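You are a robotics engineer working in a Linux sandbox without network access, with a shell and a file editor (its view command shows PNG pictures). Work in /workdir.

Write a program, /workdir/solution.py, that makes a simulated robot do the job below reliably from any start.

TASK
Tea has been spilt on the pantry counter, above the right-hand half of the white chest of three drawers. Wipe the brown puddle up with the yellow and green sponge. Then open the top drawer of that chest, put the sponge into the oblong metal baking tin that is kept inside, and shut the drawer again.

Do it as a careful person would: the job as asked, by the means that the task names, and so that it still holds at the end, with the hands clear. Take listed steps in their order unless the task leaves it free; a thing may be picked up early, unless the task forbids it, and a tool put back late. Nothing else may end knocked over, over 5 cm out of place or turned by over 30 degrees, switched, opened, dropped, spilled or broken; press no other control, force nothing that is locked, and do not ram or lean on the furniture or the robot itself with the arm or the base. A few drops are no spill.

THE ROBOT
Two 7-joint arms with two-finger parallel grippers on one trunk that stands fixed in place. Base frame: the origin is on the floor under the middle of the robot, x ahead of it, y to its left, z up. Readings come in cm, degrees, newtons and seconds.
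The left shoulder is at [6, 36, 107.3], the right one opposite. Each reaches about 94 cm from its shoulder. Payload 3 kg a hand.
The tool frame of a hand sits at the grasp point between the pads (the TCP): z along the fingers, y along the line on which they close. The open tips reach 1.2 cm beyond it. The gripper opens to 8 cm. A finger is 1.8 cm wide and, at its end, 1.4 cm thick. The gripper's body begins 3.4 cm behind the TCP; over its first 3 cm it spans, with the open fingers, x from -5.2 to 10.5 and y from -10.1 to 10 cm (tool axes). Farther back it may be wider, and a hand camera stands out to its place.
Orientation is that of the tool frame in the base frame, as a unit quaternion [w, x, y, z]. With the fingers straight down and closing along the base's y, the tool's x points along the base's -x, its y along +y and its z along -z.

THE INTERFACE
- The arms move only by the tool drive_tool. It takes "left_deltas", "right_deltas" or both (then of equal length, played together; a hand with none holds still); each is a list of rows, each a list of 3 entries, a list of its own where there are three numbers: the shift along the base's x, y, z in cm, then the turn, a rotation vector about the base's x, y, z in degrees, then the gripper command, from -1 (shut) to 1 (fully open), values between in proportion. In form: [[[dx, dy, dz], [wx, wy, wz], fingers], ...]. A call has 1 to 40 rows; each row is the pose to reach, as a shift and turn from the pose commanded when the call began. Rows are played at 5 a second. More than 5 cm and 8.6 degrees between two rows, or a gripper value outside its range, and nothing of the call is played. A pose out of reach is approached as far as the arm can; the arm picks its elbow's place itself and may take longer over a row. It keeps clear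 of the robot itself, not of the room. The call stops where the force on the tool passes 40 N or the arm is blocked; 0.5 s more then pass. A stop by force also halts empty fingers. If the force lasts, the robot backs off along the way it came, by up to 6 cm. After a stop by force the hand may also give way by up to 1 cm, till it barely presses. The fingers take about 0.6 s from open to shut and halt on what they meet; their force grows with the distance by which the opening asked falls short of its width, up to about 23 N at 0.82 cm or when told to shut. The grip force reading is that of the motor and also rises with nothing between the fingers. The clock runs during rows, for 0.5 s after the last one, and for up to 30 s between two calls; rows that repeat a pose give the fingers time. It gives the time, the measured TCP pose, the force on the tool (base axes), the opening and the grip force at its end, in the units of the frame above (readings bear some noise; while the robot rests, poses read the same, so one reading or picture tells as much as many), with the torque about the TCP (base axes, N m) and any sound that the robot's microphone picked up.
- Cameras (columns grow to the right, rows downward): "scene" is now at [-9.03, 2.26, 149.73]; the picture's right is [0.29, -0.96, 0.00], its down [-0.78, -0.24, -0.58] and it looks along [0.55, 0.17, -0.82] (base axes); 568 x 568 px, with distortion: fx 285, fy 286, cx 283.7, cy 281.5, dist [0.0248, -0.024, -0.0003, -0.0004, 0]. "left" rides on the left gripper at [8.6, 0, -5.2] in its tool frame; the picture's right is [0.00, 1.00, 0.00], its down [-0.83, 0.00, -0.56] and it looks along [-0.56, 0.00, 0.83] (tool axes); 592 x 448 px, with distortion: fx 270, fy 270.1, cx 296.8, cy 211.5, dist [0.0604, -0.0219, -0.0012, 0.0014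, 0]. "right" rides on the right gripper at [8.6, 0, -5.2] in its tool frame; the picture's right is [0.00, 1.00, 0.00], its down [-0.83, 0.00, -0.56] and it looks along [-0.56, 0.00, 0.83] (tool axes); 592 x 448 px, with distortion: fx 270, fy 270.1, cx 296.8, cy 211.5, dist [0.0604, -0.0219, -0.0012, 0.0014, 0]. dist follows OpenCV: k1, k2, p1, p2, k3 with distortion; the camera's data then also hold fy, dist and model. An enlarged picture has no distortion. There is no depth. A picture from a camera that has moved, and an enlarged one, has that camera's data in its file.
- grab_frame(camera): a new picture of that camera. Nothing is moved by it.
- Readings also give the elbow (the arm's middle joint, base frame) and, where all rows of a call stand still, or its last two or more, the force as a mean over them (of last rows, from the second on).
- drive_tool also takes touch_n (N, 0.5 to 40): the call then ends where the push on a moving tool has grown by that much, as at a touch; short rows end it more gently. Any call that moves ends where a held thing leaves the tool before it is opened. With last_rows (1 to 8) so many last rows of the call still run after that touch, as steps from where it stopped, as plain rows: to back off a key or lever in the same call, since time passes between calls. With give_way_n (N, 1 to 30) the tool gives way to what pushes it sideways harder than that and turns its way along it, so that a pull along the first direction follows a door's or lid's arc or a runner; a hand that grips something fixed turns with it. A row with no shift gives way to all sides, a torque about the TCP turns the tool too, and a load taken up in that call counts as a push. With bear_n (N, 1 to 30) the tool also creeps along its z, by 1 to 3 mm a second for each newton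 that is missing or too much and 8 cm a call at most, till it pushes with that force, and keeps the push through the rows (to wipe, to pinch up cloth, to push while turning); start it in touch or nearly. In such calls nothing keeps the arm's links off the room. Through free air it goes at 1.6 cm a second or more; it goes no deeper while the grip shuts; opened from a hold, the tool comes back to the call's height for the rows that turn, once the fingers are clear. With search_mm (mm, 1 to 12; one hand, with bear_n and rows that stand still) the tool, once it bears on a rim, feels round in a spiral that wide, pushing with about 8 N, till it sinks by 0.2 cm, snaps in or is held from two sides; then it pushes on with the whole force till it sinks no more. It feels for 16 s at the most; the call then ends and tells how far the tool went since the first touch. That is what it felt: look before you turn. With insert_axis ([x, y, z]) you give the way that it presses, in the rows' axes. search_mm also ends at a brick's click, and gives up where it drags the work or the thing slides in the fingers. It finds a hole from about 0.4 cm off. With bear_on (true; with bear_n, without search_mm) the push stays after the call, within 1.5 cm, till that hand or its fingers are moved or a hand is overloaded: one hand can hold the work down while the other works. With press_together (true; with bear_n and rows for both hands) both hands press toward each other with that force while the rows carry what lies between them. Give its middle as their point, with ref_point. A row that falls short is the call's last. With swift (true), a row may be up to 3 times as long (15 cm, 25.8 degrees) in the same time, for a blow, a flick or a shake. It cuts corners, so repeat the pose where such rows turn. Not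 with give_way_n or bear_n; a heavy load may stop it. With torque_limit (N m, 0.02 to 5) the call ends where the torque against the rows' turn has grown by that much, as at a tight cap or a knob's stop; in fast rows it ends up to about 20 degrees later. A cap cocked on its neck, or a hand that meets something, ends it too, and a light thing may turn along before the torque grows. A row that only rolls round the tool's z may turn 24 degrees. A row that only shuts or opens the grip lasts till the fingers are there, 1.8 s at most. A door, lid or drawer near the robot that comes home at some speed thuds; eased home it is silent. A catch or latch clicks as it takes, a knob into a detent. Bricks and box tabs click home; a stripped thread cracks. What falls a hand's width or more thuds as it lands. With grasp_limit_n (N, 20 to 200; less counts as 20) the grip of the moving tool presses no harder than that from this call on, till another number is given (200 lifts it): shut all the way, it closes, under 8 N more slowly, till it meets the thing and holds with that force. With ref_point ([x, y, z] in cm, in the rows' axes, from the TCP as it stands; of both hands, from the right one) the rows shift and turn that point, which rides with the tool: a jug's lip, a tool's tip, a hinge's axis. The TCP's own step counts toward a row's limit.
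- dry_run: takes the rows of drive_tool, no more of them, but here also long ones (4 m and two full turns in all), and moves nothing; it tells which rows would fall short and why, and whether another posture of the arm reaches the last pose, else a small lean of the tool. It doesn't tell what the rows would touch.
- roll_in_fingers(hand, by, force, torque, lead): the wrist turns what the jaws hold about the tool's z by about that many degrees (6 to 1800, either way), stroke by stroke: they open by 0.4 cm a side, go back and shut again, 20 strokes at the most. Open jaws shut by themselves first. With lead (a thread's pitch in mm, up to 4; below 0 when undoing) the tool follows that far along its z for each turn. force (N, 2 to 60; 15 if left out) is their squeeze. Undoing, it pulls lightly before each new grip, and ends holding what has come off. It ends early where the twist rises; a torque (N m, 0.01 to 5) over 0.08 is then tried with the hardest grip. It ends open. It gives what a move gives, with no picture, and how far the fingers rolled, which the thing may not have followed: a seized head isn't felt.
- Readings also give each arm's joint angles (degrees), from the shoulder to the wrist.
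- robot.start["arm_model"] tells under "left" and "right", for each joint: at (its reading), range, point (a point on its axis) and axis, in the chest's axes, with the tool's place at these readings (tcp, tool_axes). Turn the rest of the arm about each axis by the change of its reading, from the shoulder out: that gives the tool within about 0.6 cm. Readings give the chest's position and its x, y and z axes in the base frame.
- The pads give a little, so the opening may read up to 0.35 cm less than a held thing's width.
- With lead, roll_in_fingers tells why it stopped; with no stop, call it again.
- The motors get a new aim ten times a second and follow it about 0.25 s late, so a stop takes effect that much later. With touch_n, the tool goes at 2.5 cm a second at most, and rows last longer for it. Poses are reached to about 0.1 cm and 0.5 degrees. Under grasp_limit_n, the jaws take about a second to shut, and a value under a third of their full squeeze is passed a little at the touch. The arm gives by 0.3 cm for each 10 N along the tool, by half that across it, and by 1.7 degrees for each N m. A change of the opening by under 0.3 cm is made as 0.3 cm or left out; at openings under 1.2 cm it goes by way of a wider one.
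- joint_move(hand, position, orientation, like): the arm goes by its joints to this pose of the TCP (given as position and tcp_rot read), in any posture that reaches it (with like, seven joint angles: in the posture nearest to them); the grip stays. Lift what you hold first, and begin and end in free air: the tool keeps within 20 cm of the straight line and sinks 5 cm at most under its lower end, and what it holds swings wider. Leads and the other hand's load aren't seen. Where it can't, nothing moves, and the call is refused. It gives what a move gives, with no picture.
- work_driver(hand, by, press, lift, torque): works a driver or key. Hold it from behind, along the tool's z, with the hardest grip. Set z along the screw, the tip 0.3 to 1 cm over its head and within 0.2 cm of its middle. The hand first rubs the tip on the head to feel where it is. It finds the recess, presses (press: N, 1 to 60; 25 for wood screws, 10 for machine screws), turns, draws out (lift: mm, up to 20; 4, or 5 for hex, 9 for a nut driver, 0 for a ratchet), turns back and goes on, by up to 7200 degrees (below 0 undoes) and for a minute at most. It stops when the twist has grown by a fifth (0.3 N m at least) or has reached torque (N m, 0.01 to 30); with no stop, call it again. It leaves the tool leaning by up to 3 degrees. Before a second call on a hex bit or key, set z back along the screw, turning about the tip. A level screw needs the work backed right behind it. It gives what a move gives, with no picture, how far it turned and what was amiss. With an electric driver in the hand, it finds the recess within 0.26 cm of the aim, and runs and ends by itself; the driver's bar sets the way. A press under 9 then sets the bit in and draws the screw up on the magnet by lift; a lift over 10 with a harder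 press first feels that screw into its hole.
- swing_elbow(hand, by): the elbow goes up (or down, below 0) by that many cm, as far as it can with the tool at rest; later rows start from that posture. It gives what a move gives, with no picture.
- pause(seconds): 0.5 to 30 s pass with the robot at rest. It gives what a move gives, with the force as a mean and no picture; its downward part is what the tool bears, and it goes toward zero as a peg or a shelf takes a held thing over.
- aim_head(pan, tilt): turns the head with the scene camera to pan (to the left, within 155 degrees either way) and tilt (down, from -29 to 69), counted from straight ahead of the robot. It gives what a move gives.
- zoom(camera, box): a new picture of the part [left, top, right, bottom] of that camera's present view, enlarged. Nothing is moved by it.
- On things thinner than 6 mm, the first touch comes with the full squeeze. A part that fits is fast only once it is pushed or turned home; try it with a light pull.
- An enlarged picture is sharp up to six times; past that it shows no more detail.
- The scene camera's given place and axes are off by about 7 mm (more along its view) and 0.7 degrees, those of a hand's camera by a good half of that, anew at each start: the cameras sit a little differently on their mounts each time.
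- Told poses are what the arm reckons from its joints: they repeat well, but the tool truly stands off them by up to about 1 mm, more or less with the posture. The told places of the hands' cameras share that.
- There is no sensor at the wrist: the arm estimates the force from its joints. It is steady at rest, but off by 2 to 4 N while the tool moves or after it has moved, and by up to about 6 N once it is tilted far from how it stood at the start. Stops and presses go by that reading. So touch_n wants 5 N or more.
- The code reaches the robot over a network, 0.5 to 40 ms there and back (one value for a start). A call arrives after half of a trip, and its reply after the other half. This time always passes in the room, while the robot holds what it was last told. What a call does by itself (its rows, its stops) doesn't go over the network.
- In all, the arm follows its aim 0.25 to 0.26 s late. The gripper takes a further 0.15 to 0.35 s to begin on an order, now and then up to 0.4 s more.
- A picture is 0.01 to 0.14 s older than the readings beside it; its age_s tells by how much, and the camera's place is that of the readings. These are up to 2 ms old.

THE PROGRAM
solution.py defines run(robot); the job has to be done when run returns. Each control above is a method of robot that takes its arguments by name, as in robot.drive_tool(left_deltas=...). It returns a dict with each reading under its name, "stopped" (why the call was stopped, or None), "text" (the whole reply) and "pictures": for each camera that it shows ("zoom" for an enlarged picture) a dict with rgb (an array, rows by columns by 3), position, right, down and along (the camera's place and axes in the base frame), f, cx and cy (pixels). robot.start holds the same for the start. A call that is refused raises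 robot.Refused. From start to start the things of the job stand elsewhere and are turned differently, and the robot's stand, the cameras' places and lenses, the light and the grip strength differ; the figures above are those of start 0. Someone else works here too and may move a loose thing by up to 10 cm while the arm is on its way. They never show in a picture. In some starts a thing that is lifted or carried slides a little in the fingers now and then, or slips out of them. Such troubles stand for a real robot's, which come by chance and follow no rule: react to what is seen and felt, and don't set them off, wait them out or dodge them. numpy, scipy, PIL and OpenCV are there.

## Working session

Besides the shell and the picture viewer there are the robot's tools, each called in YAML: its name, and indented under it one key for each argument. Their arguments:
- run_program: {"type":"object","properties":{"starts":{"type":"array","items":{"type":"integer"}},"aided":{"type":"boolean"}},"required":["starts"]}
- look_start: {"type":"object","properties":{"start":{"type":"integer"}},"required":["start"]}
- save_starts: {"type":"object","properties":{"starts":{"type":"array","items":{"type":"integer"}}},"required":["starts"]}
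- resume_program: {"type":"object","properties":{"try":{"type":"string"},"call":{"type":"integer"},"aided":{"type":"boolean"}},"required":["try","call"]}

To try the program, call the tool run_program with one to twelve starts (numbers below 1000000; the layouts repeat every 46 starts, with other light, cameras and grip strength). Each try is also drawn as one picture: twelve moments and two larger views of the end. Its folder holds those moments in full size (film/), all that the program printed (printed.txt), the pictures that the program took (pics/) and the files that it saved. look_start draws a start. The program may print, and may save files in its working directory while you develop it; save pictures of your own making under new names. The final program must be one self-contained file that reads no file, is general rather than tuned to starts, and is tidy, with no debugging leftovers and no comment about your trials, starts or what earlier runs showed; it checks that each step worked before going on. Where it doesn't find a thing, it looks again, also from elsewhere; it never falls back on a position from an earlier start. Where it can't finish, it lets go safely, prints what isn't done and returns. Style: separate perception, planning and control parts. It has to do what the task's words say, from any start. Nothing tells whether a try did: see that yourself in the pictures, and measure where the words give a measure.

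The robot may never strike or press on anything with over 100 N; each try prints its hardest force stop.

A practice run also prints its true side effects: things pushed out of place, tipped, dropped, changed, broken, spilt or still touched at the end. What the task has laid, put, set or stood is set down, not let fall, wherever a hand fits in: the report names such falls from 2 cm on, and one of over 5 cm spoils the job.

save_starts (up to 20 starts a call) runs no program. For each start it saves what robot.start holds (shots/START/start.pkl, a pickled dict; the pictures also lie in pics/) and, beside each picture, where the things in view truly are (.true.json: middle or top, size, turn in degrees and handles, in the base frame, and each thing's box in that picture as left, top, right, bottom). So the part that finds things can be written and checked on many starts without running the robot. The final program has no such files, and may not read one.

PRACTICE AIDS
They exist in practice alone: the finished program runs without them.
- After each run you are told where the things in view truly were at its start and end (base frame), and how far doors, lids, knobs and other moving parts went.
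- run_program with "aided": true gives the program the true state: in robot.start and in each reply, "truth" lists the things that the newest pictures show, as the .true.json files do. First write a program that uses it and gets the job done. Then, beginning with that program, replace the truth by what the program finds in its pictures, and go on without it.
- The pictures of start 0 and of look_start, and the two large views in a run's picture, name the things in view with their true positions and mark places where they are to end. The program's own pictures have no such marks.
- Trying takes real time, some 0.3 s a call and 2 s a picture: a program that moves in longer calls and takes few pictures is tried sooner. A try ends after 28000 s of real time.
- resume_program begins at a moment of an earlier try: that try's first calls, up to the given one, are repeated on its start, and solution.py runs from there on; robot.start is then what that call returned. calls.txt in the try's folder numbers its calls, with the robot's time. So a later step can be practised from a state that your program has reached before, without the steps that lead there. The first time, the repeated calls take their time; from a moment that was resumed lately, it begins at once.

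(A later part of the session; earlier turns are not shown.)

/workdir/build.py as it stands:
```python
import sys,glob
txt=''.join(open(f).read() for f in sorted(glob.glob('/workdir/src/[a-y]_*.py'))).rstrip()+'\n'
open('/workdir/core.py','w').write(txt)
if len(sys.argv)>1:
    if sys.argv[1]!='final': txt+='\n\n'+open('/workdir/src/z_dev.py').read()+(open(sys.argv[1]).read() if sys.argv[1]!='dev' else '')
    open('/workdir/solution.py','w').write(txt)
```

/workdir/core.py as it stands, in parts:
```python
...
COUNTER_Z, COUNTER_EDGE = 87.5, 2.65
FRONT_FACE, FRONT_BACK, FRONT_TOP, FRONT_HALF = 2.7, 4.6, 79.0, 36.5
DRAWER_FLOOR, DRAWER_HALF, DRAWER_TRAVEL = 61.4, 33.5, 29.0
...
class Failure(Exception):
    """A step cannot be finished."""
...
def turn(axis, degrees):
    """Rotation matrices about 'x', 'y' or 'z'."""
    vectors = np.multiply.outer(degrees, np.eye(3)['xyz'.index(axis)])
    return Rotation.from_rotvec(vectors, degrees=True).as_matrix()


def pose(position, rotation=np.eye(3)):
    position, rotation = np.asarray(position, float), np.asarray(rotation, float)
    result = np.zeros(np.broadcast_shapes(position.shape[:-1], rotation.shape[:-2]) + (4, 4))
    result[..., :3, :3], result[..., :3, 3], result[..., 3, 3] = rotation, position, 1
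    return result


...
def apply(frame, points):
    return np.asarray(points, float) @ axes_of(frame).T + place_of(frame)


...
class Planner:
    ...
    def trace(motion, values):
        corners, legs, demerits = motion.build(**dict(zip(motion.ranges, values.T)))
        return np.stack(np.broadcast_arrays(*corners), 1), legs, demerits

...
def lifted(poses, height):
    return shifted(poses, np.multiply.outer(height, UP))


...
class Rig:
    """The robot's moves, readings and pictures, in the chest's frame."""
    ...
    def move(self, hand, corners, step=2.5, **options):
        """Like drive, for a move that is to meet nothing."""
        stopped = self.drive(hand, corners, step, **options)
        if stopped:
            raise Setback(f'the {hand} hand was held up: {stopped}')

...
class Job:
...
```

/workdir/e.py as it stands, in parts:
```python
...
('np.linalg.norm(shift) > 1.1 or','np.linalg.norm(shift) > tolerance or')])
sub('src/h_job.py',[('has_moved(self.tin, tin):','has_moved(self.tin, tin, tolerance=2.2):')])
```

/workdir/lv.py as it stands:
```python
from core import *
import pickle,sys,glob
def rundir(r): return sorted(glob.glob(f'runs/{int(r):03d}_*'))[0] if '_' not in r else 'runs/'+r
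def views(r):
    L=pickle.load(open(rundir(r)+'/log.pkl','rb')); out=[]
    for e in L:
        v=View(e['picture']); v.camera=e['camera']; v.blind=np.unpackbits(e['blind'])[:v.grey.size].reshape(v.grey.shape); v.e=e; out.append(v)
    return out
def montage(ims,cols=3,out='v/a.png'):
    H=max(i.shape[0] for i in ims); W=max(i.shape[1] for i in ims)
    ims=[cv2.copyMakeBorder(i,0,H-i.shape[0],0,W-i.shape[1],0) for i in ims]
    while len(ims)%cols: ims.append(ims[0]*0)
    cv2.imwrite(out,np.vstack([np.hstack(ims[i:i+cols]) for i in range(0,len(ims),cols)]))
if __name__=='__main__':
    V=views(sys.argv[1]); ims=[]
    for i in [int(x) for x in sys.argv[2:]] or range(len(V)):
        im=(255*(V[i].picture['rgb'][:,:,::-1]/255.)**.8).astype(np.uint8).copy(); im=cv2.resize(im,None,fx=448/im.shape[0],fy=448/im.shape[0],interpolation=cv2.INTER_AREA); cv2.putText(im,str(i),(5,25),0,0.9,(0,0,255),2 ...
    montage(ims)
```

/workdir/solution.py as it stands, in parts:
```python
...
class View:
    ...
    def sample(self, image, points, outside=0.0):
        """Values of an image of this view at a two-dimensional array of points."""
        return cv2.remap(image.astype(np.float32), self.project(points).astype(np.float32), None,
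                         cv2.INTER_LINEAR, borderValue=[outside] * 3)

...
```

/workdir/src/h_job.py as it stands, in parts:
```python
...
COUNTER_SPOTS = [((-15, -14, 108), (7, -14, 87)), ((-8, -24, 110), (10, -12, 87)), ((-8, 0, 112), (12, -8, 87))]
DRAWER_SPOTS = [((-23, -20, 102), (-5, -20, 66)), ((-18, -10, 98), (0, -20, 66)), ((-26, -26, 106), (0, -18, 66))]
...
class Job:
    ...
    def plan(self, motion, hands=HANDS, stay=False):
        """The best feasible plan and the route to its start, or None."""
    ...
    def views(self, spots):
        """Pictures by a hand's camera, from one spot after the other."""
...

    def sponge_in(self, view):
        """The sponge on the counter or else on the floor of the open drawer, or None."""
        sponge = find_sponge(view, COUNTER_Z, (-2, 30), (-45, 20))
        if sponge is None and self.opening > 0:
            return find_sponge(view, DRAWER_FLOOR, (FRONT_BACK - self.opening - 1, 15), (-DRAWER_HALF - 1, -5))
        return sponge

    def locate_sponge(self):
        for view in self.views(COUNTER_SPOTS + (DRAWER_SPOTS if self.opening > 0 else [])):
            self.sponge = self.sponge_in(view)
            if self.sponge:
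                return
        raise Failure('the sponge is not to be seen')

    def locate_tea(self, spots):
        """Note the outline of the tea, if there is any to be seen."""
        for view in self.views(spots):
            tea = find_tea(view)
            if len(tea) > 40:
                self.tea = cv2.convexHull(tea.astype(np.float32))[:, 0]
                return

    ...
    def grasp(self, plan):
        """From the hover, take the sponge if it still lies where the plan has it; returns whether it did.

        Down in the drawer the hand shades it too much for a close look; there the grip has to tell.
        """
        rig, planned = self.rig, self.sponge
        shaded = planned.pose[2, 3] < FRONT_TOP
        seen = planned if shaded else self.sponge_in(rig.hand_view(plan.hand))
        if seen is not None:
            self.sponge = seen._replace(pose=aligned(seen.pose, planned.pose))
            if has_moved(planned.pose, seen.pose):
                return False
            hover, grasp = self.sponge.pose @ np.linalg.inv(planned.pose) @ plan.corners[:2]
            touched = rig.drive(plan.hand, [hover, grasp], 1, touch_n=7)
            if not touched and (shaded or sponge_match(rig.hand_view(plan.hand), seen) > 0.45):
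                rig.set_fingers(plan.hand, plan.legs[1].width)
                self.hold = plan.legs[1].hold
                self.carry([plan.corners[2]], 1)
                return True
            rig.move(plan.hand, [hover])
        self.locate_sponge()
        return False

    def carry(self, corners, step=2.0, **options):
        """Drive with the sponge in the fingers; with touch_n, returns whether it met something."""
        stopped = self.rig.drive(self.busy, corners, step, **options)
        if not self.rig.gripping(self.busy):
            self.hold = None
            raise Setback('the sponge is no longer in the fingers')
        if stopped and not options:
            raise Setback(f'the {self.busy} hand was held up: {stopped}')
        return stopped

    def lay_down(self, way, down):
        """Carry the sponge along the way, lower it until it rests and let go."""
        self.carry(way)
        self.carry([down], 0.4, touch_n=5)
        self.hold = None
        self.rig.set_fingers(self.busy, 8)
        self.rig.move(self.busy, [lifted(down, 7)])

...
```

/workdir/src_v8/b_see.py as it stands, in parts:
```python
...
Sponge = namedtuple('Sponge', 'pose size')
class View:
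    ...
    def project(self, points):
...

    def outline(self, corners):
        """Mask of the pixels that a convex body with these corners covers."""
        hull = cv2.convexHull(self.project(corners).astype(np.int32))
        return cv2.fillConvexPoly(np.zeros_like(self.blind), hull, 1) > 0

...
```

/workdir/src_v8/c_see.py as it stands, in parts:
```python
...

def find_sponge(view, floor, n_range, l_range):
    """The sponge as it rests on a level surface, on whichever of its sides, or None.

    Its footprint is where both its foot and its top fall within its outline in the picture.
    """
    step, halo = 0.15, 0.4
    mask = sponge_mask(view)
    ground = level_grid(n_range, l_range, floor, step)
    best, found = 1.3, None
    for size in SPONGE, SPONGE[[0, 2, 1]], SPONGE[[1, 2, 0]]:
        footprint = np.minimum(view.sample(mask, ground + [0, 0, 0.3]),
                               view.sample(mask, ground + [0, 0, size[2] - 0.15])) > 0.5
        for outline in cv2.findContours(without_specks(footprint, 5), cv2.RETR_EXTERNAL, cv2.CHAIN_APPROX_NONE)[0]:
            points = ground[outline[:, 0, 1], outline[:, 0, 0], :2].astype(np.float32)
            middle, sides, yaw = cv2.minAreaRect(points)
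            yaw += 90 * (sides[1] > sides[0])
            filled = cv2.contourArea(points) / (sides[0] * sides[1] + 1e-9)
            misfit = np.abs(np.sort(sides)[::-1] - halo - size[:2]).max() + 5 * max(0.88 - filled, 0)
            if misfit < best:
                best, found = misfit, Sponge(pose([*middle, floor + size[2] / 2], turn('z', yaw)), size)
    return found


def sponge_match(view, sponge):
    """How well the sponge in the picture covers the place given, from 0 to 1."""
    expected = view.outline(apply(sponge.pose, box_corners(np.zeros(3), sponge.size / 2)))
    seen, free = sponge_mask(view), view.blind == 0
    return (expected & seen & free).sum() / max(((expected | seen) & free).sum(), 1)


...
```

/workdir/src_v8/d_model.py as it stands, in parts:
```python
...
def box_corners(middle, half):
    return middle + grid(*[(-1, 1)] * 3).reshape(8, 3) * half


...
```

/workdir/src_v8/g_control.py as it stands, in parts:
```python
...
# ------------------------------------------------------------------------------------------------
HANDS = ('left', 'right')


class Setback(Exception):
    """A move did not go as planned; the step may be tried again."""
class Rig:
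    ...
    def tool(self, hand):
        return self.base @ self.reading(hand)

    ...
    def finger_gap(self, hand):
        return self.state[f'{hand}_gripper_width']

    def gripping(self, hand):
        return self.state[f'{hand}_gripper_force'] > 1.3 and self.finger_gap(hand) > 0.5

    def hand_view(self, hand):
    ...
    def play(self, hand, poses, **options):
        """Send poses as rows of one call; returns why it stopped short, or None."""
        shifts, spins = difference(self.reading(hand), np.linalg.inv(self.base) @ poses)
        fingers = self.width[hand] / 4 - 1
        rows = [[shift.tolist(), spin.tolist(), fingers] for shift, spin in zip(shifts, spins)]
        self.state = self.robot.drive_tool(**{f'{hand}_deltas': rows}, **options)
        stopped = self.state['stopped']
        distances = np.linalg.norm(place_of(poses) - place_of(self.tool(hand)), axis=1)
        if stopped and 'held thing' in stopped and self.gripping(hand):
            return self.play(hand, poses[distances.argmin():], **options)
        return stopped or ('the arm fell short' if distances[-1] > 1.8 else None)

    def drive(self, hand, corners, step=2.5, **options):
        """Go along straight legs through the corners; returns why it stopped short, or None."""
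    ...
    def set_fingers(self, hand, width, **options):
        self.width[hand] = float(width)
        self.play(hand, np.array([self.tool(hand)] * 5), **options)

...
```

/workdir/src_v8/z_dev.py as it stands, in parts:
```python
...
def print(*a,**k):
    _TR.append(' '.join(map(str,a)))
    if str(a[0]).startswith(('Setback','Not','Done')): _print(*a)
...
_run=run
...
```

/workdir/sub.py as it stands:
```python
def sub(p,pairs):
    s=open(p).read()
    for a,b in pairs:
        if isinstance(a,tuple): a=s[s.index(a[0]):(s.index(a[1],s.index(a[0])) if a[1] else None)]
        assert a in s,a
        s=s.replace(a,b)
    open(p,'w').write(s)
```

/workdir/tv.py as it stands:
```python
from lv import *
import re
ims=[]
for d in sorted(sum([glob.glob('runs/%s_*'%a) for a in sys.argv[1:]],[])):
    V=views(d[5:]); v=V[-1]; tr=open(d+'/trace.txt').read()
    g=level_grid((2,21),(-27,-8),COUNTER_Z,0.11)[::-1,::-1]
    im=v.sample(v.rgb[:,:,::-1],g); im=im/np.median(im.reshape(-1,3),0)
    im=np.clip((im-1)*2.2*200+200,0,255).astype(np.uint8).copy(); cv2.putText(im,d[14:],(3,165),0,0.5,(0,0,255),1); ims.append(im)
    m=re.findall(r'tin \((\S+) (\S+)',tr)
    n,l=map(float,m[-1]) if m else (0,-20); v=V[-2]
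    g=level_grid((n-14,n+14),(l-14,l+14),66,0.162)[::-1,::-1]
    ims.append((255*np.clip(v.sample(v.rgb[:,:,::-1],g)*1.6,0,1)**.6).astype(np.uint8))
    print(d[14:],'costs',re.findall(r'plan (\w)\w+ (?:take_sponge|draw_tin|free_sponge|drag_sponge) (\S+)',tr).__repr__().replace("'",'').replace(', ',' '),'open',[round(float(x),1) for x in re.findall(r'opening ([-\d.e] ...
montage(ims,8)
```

```bash
cd /workdir && export OMP_NUM_THREADS=1 && cat > ed.py <<'E'
from sub import sub
sub('src/b_see.py',[('''    def outline(self, corners):''','''    def frames(self, corners):
        """Whether a body with these corners lies well inside the picture."""
        pixels = self.project(corners)
        return ((pixels > 10) & (pixels + 10 < self.grey.shape[::-1])).all()

    def outline(self, corners):''')])
sub('src/c_see.py',[('''def find_sponge(view, floor''','''def sponge_corners(sponge):
    return apply(sponge.pose, box_corners(np.zeros(3), sponge.size / 2))


def find_sponge(view, floor'''),
('''            if misfit < best:
                best, found = misfit, Sponge(pose([*middle, floor + size[2] / 2], turn('z', yaw)), size)
''','''            sponge = Sponge(pose([*middle, floor + size[2] / 2], turn('z', yaw)), size)
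            if misfit < best and view.frames(sponge_corners(sponge)):
                best, found = misfit, sponge
'''),
('view.outline(apply(sponge.pose, box_corners(np.zeros(3), sponge.size / 2)))','view.outline(sponge_corners(sponge))'),
('def find_sponge(view, floor, n_range, l_range):','def find_sponge(view, floor=COUNTER_Z, n_range=(-2, 30), l_range=(-45, 20)):')])
sub('src/h_job.py',[(('    def sponge_in(self, view):','    def locate_tea('),'''    def locate_sponge(self):
        """Look for the sponge on the counter, and then on the floor of the open drawer."""
        for view in self.views(COUNTER_SPOTS):
            self.sponge = find_sponge(view)
            if self.sponge:
                return
        for view in self.views(DRAWER_SPOTS if self.opening > 0 else []):
            self.sponge = find_sponge(view, DRAWER_FLOOR, (FRONT_BACK - self.opening - 1, 15), (-DRAWER_HALF - 1, -5))
            if self.sponge:
                return
        raise Failure('the sponge is not to be seen')

'''),
('self.sponge_in(rig.hand_view(plan.hand))','find_sponge(rig.hand_view(plan.hand))'),
(('    def carry(self','    def lay_down('),'''    def holding(self):
        """Whether the sponge is in the fingers; a grip that feels slack is tightened, felt again and looked at."""
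        rig, hand = self.rig, self.busy
        if not rig.gripping(hand):
            rig.set_fingers(hand, max(rig.width[hand] - 0.5, 1.5))
        held = Sponge(rig.tool(hand) @ self.hold.pose[0], self.hold.size)
        return rig.gripping(hand) or sponge_match(rig.hand_view(hand), held) > 0.38

    def carry(self, corners, step=2.0, **options):
        """Drive with the sponge in the fingers; with touch_n, returns whether it met something."""
        stopped = self.rig.drive(self.busy, corners, step, **options)
        if not self.holding():
            self.hold = None
            raise Setback('the sponge is no longer in the fingers')
        if stopped and (not options or LOST_HOLD in stopped):
            raise Setback(f'the {self.busy} hand was held up: {stopped}')
        return stopped

''')])
sub('src/g_control.py',[("HANDS = ('left', 'right')\n","HANDS = ('left', 'right')\nLOST_HOLD = 'held thing'\n"),("'held thing' in stopped","LOST_HOLD in stopped")])
E
python3 ed.py; python3 build.py; diff <(cat src_v8/[a-y]_*.py) <(cat src/[a-y]_*.py); grep -h "held thing" runs/*/trace.txt | cut -c1-230 | tail -8; grep -n "hold" src/e_search.py src/d_model.py
```

```text
147a148,152
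>     def frames(self, corners):
>         """Whether a body with these corners lies well inside the picture."""
>         pixels = self.project(corners)
>         return ((pixels > 10) & (pixels + 10 < self.grey.shape[::-1])).all()
> 
257c262,266
< def find_sponge(view, floor, n_range, l_range):
---
> def sponge_corners(sponge):
>     return apply(sponge.pose, box_corners(np.zeros(3), sponge.size / 2))
> 
> 
> def find_sponge(view, floor=COUNTER_Z, n_range=(-2, 30), l_range=(-45, 20)):
275,276c284,286
<             if misfit < best:
<                 best, found = misfit, Sponge(pose([*middle, floor + size[2] / 2], turn('z', yaw)), size)
---
>             sponge = Sponge(pose([*middle, floor + size[2] / 2], turn('z', yaw)), size)
>             if misfit < best and view.frames(sponge_corners(sponge)):
>                 best, found = misfit, sponge
282c292
<     expected = view.outline(apply(sponge.pose, box_corners(np.zeros(3), sponge.size / 2)))
---
>     expected = view.outline(sponge_corners(sponge))
965a976
> LOST_HOLD = 'held thing'
1038c1049
<         if stopped and 'held thing' in stopped and self.gripping(hand):
---
>         if stopped and LOST_HOLD in stopped and self.gripping(hand):
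1206,1212d1216
<     def sponge_in(self, view):
<         """The sponge on the counter or else on the floor of the open drawer, or None."""
<         sponge = find_sponge(view, COUNTER_Z, (-2, 30), (-45, 20))
<         if sponge is None and self.opening > 0:
<             return find_sponge(view, DRAWER_FLOOR, (FRONT_BACK - self.opening - 1, 15), (-DRAWER_HALF - 1, -5))
<         return sponge
< 
1214,1215c1218,1224
<         for view in self.views(COUNTER_SPOTS + (DRAWER_SPOTS if self.opening > 0 else [])):
<             self.sponge = self.sponge_in(view)
---
>         """Look for the sponge on the counter, and then on the floor of the open drawer."""
>         for view in self.views(COUNTER_SPOTS):
>             self.sponge = find_sponge(view)
>             if self.sponge:
>                 return
>         for view in self.views(DRAWER_SPOTS if self.opening > 0 else []):
>             self.sponge = find_sponge(view, DRAWER_FLOOR, (FRONT_BACK - self.opening - 1, 15), (-DRAWER_HALF - 1, -5))
1279c1288
<         seen = planned if shaded else self.sponge_in(rig.hand_view(plan.hand))
---
>         seen = planned if shaded else find_sponge(rig.hand_view(plan.hand))
1294a1304,1311
>     def holding(self):
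>         """Whether the sponge is in the fingers; a grip that feels slack is tightened, felt again and looked at."""
>         rig, hand = self.rig, self.busy
>         if not rig.gripping(hand):
>             rig.set_fingers(hand, max(rig.width[hand] - 0.5, 1.5))
>         held = Sponge(rig.tool(hand) @ self.hold.pose[0], self.hold.size)
>         return rig.gripping(hand) or sponge_match(rig.hand_view(hand), held) > 0.38
> 
1298c1315
<         if not self.rig.gripping(self.busy):
---
>         if not self.holding():
1301c1318
<         if stopped and not options:
---
>         if stopped and (not options or LOST_HOLD in stopped):
  #52 112s r (0.6 -20.2 69.9|0.97 0.05 -0.22|-87) w0.0/33.9 F[5, -2, -1] q[18, 75, 7, 67, 140, 41, -71] {'give_way_n': 5} stopped in row 2 (right hand): the held thing left the tool; the comma
  #52 111s r (0.8 -20.2 69.8|0.97 0.05 -0.22|-87) w0.0/23.6 F[0, 0, -1] q[19, 75, 6, 66, 140, 42, -70] {'give_way_n': 5} stopped in row 2 (right hand): the held thing left the tool; the comma
  #20 36s r (0.8 -20.2 70.0|0.97 0.05 -0.23|-87) w0.0/30.8 F[6, -2, 0] q[14, 76, 13, 66, 137, 39, -74] {'give_way_n': 5} stopped in row 2 (right hand): the held thing left the tool; the comma
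src/d_model.py:5:Leg = namedtuple('Leg', 'room width hold touching', defaults=(8.0, None, False))
src/d_model.py:120:    """Clearance of each part of the hand and, last, of what it holds."""
src/d_model.py:124:    if leg.hold is not None:
src/d_model.py:125:        held = shifted(poses @ np.reshape(leg.hold.pose, (-1, 1, 4, 4)), [0, 0, 1.5 if leg.touching else -BULGE])
src/d_model.py:126:        load = box_gaps(held, Boxes(None, np.zeros((1, 3)), leg.hold.size[None] / 2), leg.room)
```

```bash
cd /workdir && cat > x9.py <<'E'


def experiment(robot):
    drive=Rig.drive; carry=Job.carry; gripping=Rig.gripping; st={'n':0,'fake':0}
    def fake(self,hand):
        if st['fake']>0:
            st['fake']-=1; print('  FAKE slack'); return False
        return gripping(self,hand)
    def faulty(self,corners,step=2.0,**o):
        st['n']+=1; rig=self.rig
        if st['n']==2:
            w=rig.width[self.busy]; rig.move(self.busy,corners[:1]); rig.set_fingers(self.busy,8); rig.move(self.busy,[lifted(corners[0],1.5)]); rig.set_fingers(self.busy,w); print('  TEST let go')
        if self.opening>0 and not st.get('a'): st['a']=1; st['fake']=2
        elif self.opening>0 and not st.get('b'): st['b']=1; st['fake']=1
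        return carry(self,corners,step,**o)
    Job.carry=faulty; Rig.gripping=fake
    _run(robot)
E
python3 build.py x9.py
```

```text
(no output)
```

run_program:
  starts: [39,85]

```text
start 39: the program ran to its end; ended at 351 s after 135 calls; force stops 0; side effects: none; picture: runs/047_start39/film.png
truly, at the start (base frame, cm): sponge middle [63.1, 22.3, 89.1]; top pantry drawer middle [67.5, 32.3, 67.0], slid to 0.0 (shut 0.0, open 29.6); loaf pan middle [89.4, 23.1, 64.4], turned -135.0 degrees; black tea box middle [50.8, 48.7, 90.3], turned -130.0 degrees; wooden tray middle [56.0, 51.1, 90.4], turned -135.0 degrees; chai tea box middle [44.1, 55.4, 90.3], turned -136.0 degrees; lemon tea box middle [58.5, 56.4, 90.3], turned -133.0 degrees; mint tea box middle [51.8, 63.1, 90.3], turned -139.0 degrees; kettle switch middle [75.7, 34.2, 91.3], turned to 0.0 degrees (shut 0.0, open 14.0); kettle lid middle [86.3, 31.0, 109.0], turned to -0.0 degrees (shut 0.0, open 82.0); kettle middle [84.3, 29.1, 98.9], turned -135.0 degrees; kettle plug middle [84.9, 55.2, 103.0], turned -45.0 degrees; rice cooker cook button middle [100.1, 12.2, 100.0], slid to -0.0 (shut 0.0, open 0.3)
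truly, at the end (base frame, cm): sponge middle [86.8, 25.6, 63.4]; top pantry drawer middle [67.5, 32.3, 67.0], slid to 0.0 (shut 0.0, open 29.6); loaf pan middle [89.4, 23.1, 64.4], turned -135.0 degrees; chai tea box middle [44.1, 55.4, 90.3], turned -136.0 degrees; black tea box middle [50.8, 48.7, 90.3], turned -130.0 degrees; microwave timer dial middle [61.0, -54.8, 101.2], turned to 0.0 degrees (shut 0.0, open 180.0); microwave start button middle [60.3, -56.6, 94.9], slid to -0.0 (shut 0.0, open 0.3); wooden tray middle [56.0, 51.1, 90.4], turned -135.0 degrees; mint tea box middle [51.8, 63.1, 90.3], turned -139.0 degrees; microwave stop button middle [62.9, -54.0, 94.9], slid to -0.0 (shut 0.0, open 0.3); lemon tea box middle [58.5, 56.4, 90.3], turned -133.0 degrees; slotted wooden block middle [52.8, -72.7, 97.5], turned -139.0 degrees
truly, parts that move: top pantry drawer slides from 0 (shut) to 296 (open) mm: 0 at the start, 0 to 228.1 on the way, 0 at the end; kettle switch turns from 0 (shut) to 14 (open) degrees: 0 at the start, 0 to 0 on the way, 0 at the end; kettle lid turns from 0 (shut) to 82 (open) degrees: -0 at the start, -0 to -0 on the way, -0 at the end; rice cooker cook button slides from 0 (shut) to 3 (open) mm: -0 at the start, -0 to -0 on the way, -0 at the end; microwave door turns from 0 (shut) to 95 (open) degrees: 0 at the start, 0 to 0 on the way, 0 at the end; microwave stop button slides from 0 (shut) to 3 (open) mm: -0 at the start, -0 to -0 on the way, -0 at the end; microwave start button slides from 0 (shut) to 3 (open) mm: -0 at the start, -0 to -0 on the way, -0 at the end; toaster cancel button slides from 0 (shut) to 2 (open) mm: -0 at the start, -0 to -0 on the way, -0 at the end
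Setback: the sponge is no longer in the fingers.
Done.

start 85: the program ran to its end; ended at 350 s after 139 calls; force stops 0; side effects: none; picture: runs/047_start85/film.png
truly, at the start (base frame, cm): sponge middle [63.1, 22.3, 89.1]; top pantry drawer middle [67.5, 32.3, 67.0], slid to 0.0 (shut 0.0, open 29.6); loaf pan middle [89.4, 23.2, 64.4], turned -135.0 degrees; black tea box middle [50.8, 48.7, 90.3], turned -130.0 degrees; wooden tray middle [56.0, 51.1, 90.4], turned -135.0 degrees; chai tea box middle [44.1, 55.4, 90.3], turned -136.0 degrees; lemon tea box middle [58.5, 56.4, 90.3], turned -133.0 degrees; mint tea box middle [51.7, 63.1, 90.3], turned -139.0 degrees; kettle switch middle [75.7, 34.2, 91.3], turned to 0.0 degrees (shut 0.0, open 14.0); kettle lid middle [86.3, 31.1, 109.0], turned to -0.0 degrees (shut 0.0, open 82.0); kettle plug middle [84.8, 55.2, 103.0], turned -45.0 degrees; kettle middle [84.2, 29.1, 98.9], turned -135.0 degrees
truly, at the end (base frame, cm): sponge middle [86.7, 25.7, 63.4]; top pantry drawer middle [67.5, 32.3, 67.0], slid to 0.0 (shut 0.0, open 29.6); loaf pan middle [89.4, 23.2, 64.4], turned -135.0 degrees; chai tea box middle [44.1, 55.4, 90.3], turned -136.0 degrees; black tea box middle [50.8, 48.7, 90.3], turned -130.0 degrees; microwave timer dial middle [61.0, -54.8, 101.2], turned to 0.0 degrees (shut 0.0, open 180.0); wooden tray middle [56.0, 51.1, 90.4], turned -135.0 degrees; microwave start button middle [60.3, -56.6, 94.9], slid to -0.0 (shut 0.0, open 0.3); mint tea box middle [51.7, 63.1, 90.3], turned -139.0 degrees; microwave stop button middle [62.9, -54.0, 94.9], slid to -0.0 (shut 0.0, open 0.3); lemon tea box middle [58.5, 56.4, 90.3], turned -133.0 degrees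; slotted wooden block middle [52.9, -72.7, 97.5], turned -139.0 degrees
truly, parts that move: top pantry drawer slides from 0 (shut) to 296 (open) mm: 0 at the start, 0 to 230.1 on the way, 0 at the end; kettle switch turns from 0 (shut) to 14 (open) degrees: 0 at the start, 0 to 0 on the way, 0 at the end; kettle lid turns from 0 (shut) to 82 (open) degrees: -0 at the start, -0 to -0 on the way, -0 at the end; microwave door turns from 0 (shut) to 95 (open) degrees: 0 at the start, 0 to 0 on the way, 0 at the end; rice cooker cook button slides from 0 (shut) to 3 (open) mm: -0 at the start, -0 to -0 on the way, -0 at the end; toaster cancel button slides from 0 (shut) to 2 (open) mm: -0 at the start, -0 to -0 on the way, -0 at the end; toaster browning dial turns from 0 (shut) to 250 (open) degrees: 100 at the start, 100 to 100 on the way, 100 at the end; rice cooker stop button slides from 0 (shut) to 3 (open) mm: -0 at the start, -0 to -0 on the way, -0 at the end
Setback: the sponge is no longer in the fingers.
Done.
```

```bash
cd /workdir && grep -n -A7 "TEST\|FAKE" runs/047_start39/trace.txt | cut -c1-170; python3 tv.py 047
```

```text
34:  TEST let go
35-  #27 76s l (5.4 -13.4 92.0|0.43 0.11 -0.90|14) w3.1/0.1 F[-1, 1, -1] q[74, 51, -61, 102, 22, 46, 70]  
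36-  #28 78s l (5.4 -13.4 92.0|0.43 0.11 -0.89|14) w2.6/1.3 F[-1, 1, 0] q[74, 51, -61, 102, 22, 46, 70]  
37-  view 6 #29 left holding
38-  match 0.28
39-  #30 79s l (5.5 -13.4 94.4|0.43 0.11 -0.90|14) w2.6/0.1 F[-1, 1, -2] q[75, 49, -62, 102, 21, 49, 70]  
40-Setback: the sponge is no longer in the fingers.
41-plan left views 0.0 in 0s (-5.5 -14.1 104.8|0.21 0.00 -0.98|0) (-5.5 -14.1 104.8|0.21 0.00 -0.98|0)
--
111:  FAKE slack
112:  FAKE slack
113-  #88 248s l (5.7 -6.7 93.7|0.29 0.01 -0.96|0) w4.3/5.9 F[0, 0, -2] q[20, 18, -3, 118, -23, 39, 79]  stopped in row 5 (left hand): the held thing left the tool; the c
114-  #89 250s l (-4.5 -16.0 92.3|0.25 -0.01 -0.97|-0) w4.3/5.7 F[-1, 3, -1] q[28, 26, 2, 106, -20, 45, 88]  
115:  FAKE slack
116-  #90 252s l (-4.5 -16.0 92.3|0.25 -0.01 -0.97|-0) w3.8/7.3 F[-1, 2, -1] q[28, 26, 2, 106, -20, 45, 88]  
117-  view 16 #91 left stow
118-  tin (2.00 -21.70 61.40 yaw 89.8)
119-  #92 261s l (-4.5 -16.0 72.1|0.25 -0.01 -0.97|-1) w3.8/7.0 F[-1, 0, 0] q[31, 50, -3, 101, -25, 27, 94] {'touch_n': 9} 
120-  #93 263s l (-0.4 -18.1 72.1|0.25 -0.01 -0.97|-0) w3.8/6.9 F[-2, -1, -1] q[27, 54, -2, 92, -23, 31, 90] {'touch_n': 9} 
121-  #94 267s l (-0.3 -18.2 65.3|0.25 -0.01 -0.97|-0) w3.8/6.8 F[-1, 0, -2] q[27, 64, -2, 85, -24, 28, 92] {'touch_n': 6} 
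122-  #95 269s l (-0.3 -18.2 65.3|0.25 -0.01 -0.97|-0) w5.5/3.4 F[-1, 0, -1] q[27, 64, -2, 85, -24, 28, 92]  
39 costs [(r 46.5) (l 13.8) (l 13.5) (l 14.7)] open [23.0, -0.2]
85 costs [(r 47.5) (l 12.3) (l 12.0) (l 15.4) (r 18.0)] open [23.1, -0.2]
```

View /workdir/v/a.png

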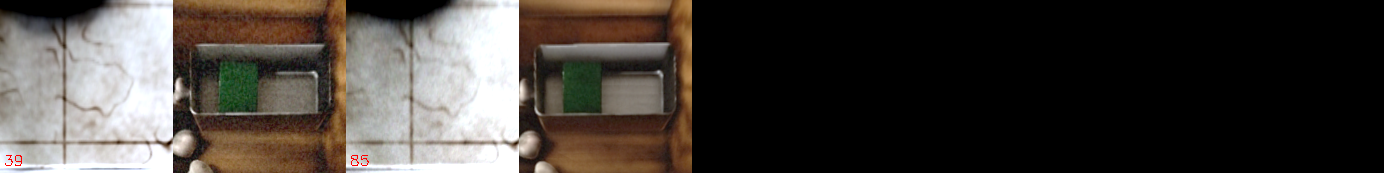

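```bash
cd /workdir && sed -n 100,116p runs/047_start39/trace.txt | cut -c1-200; echo; grep -n -B4 -A5 "TEST\|FAKE" runs/047_start85/trace.txt | cut -c1-200; grep -n "held thing" runs/*/trace.txt | cut -c1-200; sed -n 84,92p runs/047_start39/calls.txt
```

```text
  sponge ('(7.90 -6.75 89.10 yaw 180.0)', array([9. , 6.2, 3.2]))
plan left take_sponge 14.7 in 28s (5.7 -6.7 96.8|0.26 0.01 -0.97|-0) (5.7 -6.7 89.8|0.29 0.01 -0.96|-0) (5.7 -6.7 93.7|0.29 0.01 -0.96|-0) (-4.5 -16.0 92.3|0.25 -0.01 -0.97|-0) (-4.5 -16.0 72.1|0.25 -
  #81 follow left [[18, 15, -1, 117, -19, 43, 76]]
  #82 239s l (5.7 -6.7 96.9|0.25 0.01 -0.97|-0) w8.0/0.1 F[0, 0, 0] q[18, 15, -1, 116, -19, 44, 75]  
  view 14 #83 left grasp
  sponge ('(8.05 -6.53 89.10 yaw 180.0)', array([9. , 6.2, 3.2]))
  #84 243s l (5.9 -6.6 89.8|0.29 0.01 -0.96|0) w8.0/0.1 F[-1, 0, -2] q[20, 22, -4, 119, -25, 34, 81] {'touch_n': 7} 
  view 15 #85 left grasp
  match 0.71
  #86 245s l (5.9 -6.6 89.8|0.29 0.01 -0.96|0) w4.8/5.1 F[0, 0, -1] q[20, 22, -4, 119, -25, 34, 81]  
  #87 246s l (5.7 -6.7 93.7|0.29 0.01 -0.96|0) w5.5/2.8 F[-1, 0, -1] q[20, 18, -3, 118, -23, 39, 79]  
  FAKE slack
  FAKE slack
  #88 248s l (5.7 -6.7 93.7|0.29 0.01 -0.96|0) w4.3/5.9 F[0, 0, -2] q[20, 18, -3, 118, -23, 39, 79]  stopped in row 5 (left hand): the held thing left the tool; the comman
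  #89 250s l (-4.5 -16.0 92.3|0.25 -0.01 -0.97|-0) w4.3/5.7 F[-1, 3, -1] q[28, 26, 2, 106, -20, 45, 88]  
  FAKE slack
  #90 252s l (-4.5 -16.0 92.3|0.25 -0.01 -0.97|-0) w3.8/7.3 F[-1, 2, -1] q[28, 26, 2, 106, -20, 45, 88]  

31-  #24 63s l (5.7 -10.5 93.4|0.01 -0.44 -0.90|-90) w3.2/9.0 F[1, 1, 2] q[19, 20, -2, 120, 37, 21, -61]  
32-  #25 65s l (5.7 -10.5 93.4|0.01 -0.44 -0.90|-90) w8.0/0.0 F[1, 1, 2] q[19, 20, -2, 120, 37, 20, -61]  
33-  #26 66s l (5.7 -10.5 94.8|0.00 -0.44 -0.90|-90) w8.0/0.0 F[1, 1, 1] q[19, 18, -2, 120, 36, 22, -60]  
34-  #27 68s l (5.7 -10.6 94.9|0.00 -0.44 -0.90|-90) w3.1/0.1 F[1, 0, 1] q[19, 18, -2, 120, 36, 22, -60]  
35:  TEST let go
36-  #28 74s l (5.5 -13.9 92.0|0.42 0.12 -0.90|16) w3.1/0.4 F[-1, 2, 3] q[74, 52, -61, 100, 23, 49, 71]  
37-  #29 76s l (5.4 -13.8 92.0|0.42 0.13 -0.90|16) w2.6/0.5 F[-2, 2, 3] q[74, 52, -61, 100, 23, 49, 71]  
38-  view 6 #30 left holding
39-  match 0.23
40-  #31 77s l (5.5 -13.8 94.4|0.42 0.12 -0.90|16) w2.6/0.0 F[-1, 1, 0] q[75, 51, -63, 100, 23, 51, 70]  
--
110-  match 0.83
111-  #88 245s l (6.9 -6.7 90.0|0.40 -0.01 -0.92|-0) w4.6/5.8 F[-1, 1, 2] q[22, 22, -6, 119, -35, 32, 90]  
112-  #88 245s l (6.9 -6.7 90.0|0.40 -0.01 -0.92|-0) w4.6/5.8 F[-1, 1, 2] q[22, 22, -6, 119, -35, 32, 90]  
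113-  #89 247s l (6.8 -6.7 93.1|0.40 -0.01 -0.92|-0) w4.6/5.1 F[-1, 0, 0] q[22, 18, -5, 119, -33, 35, 87]  
114:  FAKE slack
115:  FAKE slack
116-  #90 248s l (6.8 -6.6 93.1|0.40 -0.01 -0.92|-0) w3.8/7.2 F[-1, 0, -1] q[22, 18, -5, 119, -33, 35, 87]  stopped in row 1 (left hand): the held thing left the tool; the comman
117-  #91 249s l (-3.6 -14.7 92.5|0.36 0.05 -0.93|0) w4.1/6.4 F[-2, 2, 1] q[30, 25, 0, 107, -29, 48, 94]  
118:  FAKE slack
119-  #93 252s l (-3.6 -14.6 92.4|0.36 0.05 -0.93|0) w3.6/7.5 F[-2, 1, 2] q[30, 25, 0, 107, -29, 48, 94]  
120-  #93 252s l (-3.6 -14.6 92.4|0.36 0.05 -0.93|0) w3.6/7.5 F[-2, 1, 2] q[30, 25, 0, 107, -29, 48, 94]  
121-  view 16 #94 left stow
122-  tin (2.10 -21.90 61.40 yaw 91.3)
123-  #95 262s l (-3.7 -14.6 71.4|0.36 0.05 -0.93|0) w3.6/7.6 F[-2, 1, 0] q[33, 50, -6, 101, -34, 31, 105] {'touch_n': 9} 
runs/017_start6/trace.txt:59:  #52 112s r (0.6 -20.2 69.9|0.97 0.05 -0.22|-87) w0.0/33.9 F[5, -2, -1] q[18, 75, 7, 67, 140, 41, -71] {'give_way_n': 5} stopped in row 2 (right hand): the held thing lef
runs/017_start8/trace.txt:58:  #52 111s r (0.8 -20.2 69.8|0.97 0.05 -0.22|-87) w0.0/23.6 F[0, 0, -1] q[19, 75, 6, 66, 140, 42, -70] {'give_way_n': 5} stopped in row 2 (right hand): the held thing left
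runs/019_start6/trace.txt:22:  #20 36s r (0.8 -20.2 70.0|0.97 0.05 -0.23|-87) w0.0/30.8 F[6, -2, 0] q[14, 76, 13, 66, 137, 39, -74] {'give_way_n': 5} stopped in row 2 (right hand): the held thing left
runs/047_start39/trace.txt:113:  #88 248s l (5.7 -6.7 93.7|0.29 0.01 -0.96|0) w4.3/5.9 F[0, 0, -2] q[20, 18, -3, 118, -23, 39, 79]  stopped in row 5 (left hand): the held thing left the tool; the comm
runs/047_start85/trace.txt:116:  #90 248s l (6.8 -6.6 93.1|0.40 -0.01 -0.92|-0) w3.8/7.2 F[-1, 0, -1] q[22, 18, -5, 119, -33, 35, 87]  stopped in row 1 (left hand): the held thing left the tool; the c
84 242.7 s drive_tool
85 242.8 s grab_frame
86 244.7 s drive_tool
87 246.0 s drive_tool
88 248.0 s drive_tool
89 249.9 s drive_tool
90 251.6 s drive_tool
91 251.7 s grab_frame
92 260.9 s drive_tool
```

```bash
cd /workdir && cat > ed.py <<'E'
from sub import sub
sub('src/g_control.py',[('''        return self.state[f'{hand}_gripper_force'] > 1.3 and self.finger_gap(hand) > 0.5
''','''        """Whether something bears against the fingers or holds them apart."""
        gap = self.finger_gap(hand)
        return gap > 0.5 and (self.state[f'{hand}_gripper_force'] > 2.3 or gap > self.width[hand] + 0.4)
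''')])
E
python3 ed.py; python3 build.py dev; cat > sl.py <<'E'
import glob,re
for d in sorted(glob.glob('runs/0[34]*/trace.txt')):
    T=open(d).read().split('\n'); 
    for j,t in enumerate(T):
        if t.startswith('  match'):
            W=[]
            for u in T[j+1:j+16]:
                m=re.search(r' w([\d.]+)/([\d.]+) ',u)
                if m:
                    w,f=map(float,m.groups())
                    if w>6.9: break
                    W.append((w,f))
                    if "'touch_n': 6" in u or "'touch_n': 5" in u: break
            if len(W)>1 and (max(w for w,f in W[1:])>min(w for w,f in W)+0.35 or min(f for w,f in W)<3.6): print(d[5:-10],W)
E
python3 sl.py
```

```text
035_start709 [(4.8, 3.5), (4.7, 4.3), (4.7, 4.2), (4.7, 3.7), (4.7, 4.5), (4.7, 4.2)]
037_start968 [(4.7, 4.9), (5.6, 2.2), (4.7, 5.0), (4.7, 5.1), (4.7, 4.9), (4.7, 5.5)]
047_start39 [(4.8, 5.1), (5.5, 2.8), (4.3, 5.9), (4.3, 5.7), (3.8, 7.3), (3.8, 7.0), (3.8, 6.9), (3.8, 6.8)]
047_start85 [(4.6, 5.8), (4.6, 5.8), (4.6, 5.1), (3.8, 7.2), (4.1, 6.4), (3.6, 7.5), (3.6, 7.5), (3.6, 7.6), (3.6, 7.6), (3.6, 7.6)]
```

```bash
cd /workdir && export OMP_NUM_THREADS=1 && cp -r src src_v9 && python3 build.py final && cp solution.py final_048.py && awk 'length>120' solution.py; python3 -m pyflakes solution.py 2>&1 | head; python3 - <<'E'
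import ast,re,random
s=open('solution.py').read(); t=ast.parse(s)
names=[n.name for n in ast.walk(t) if isinstance(n,(ast.FunctionDef,ast.ClassDef))]+[x.id for n in t.body if isinstance(n,ast.Assign) for tt in n.targets for x in ast.walk(tt) if isinstance(x,ast.Name)]
print('unused',[n for n in names if len(re.findall(r'\b%s\b'%n,s))<2])
r=random.sample(range(3000,1000000),24); print(r[:12],[x%46 for x in r[:12]]); print(r[12:],[x%46 for x in r[12:]])
E
grep -n "open(\|pickle\|truth" solution.py
```

```text
python3.13: No module named pyflakes
unused ['run']
[917497, 706923, 577469, 443088, 772305, 56786, 367344, 65621, 322885, 634060, 69582, 914951] [27, 41, 31, 16, 11, 22, 34, 25, 11, 42, 30, 11]
[856088, 265389, 199133, 977734, 83606, 828911, 498680, 141532, 728151, 460674, 676064, 827110] [28, 15, 45, 4, 24, 37, 40, 36, 17, 30, 2, 30]
```

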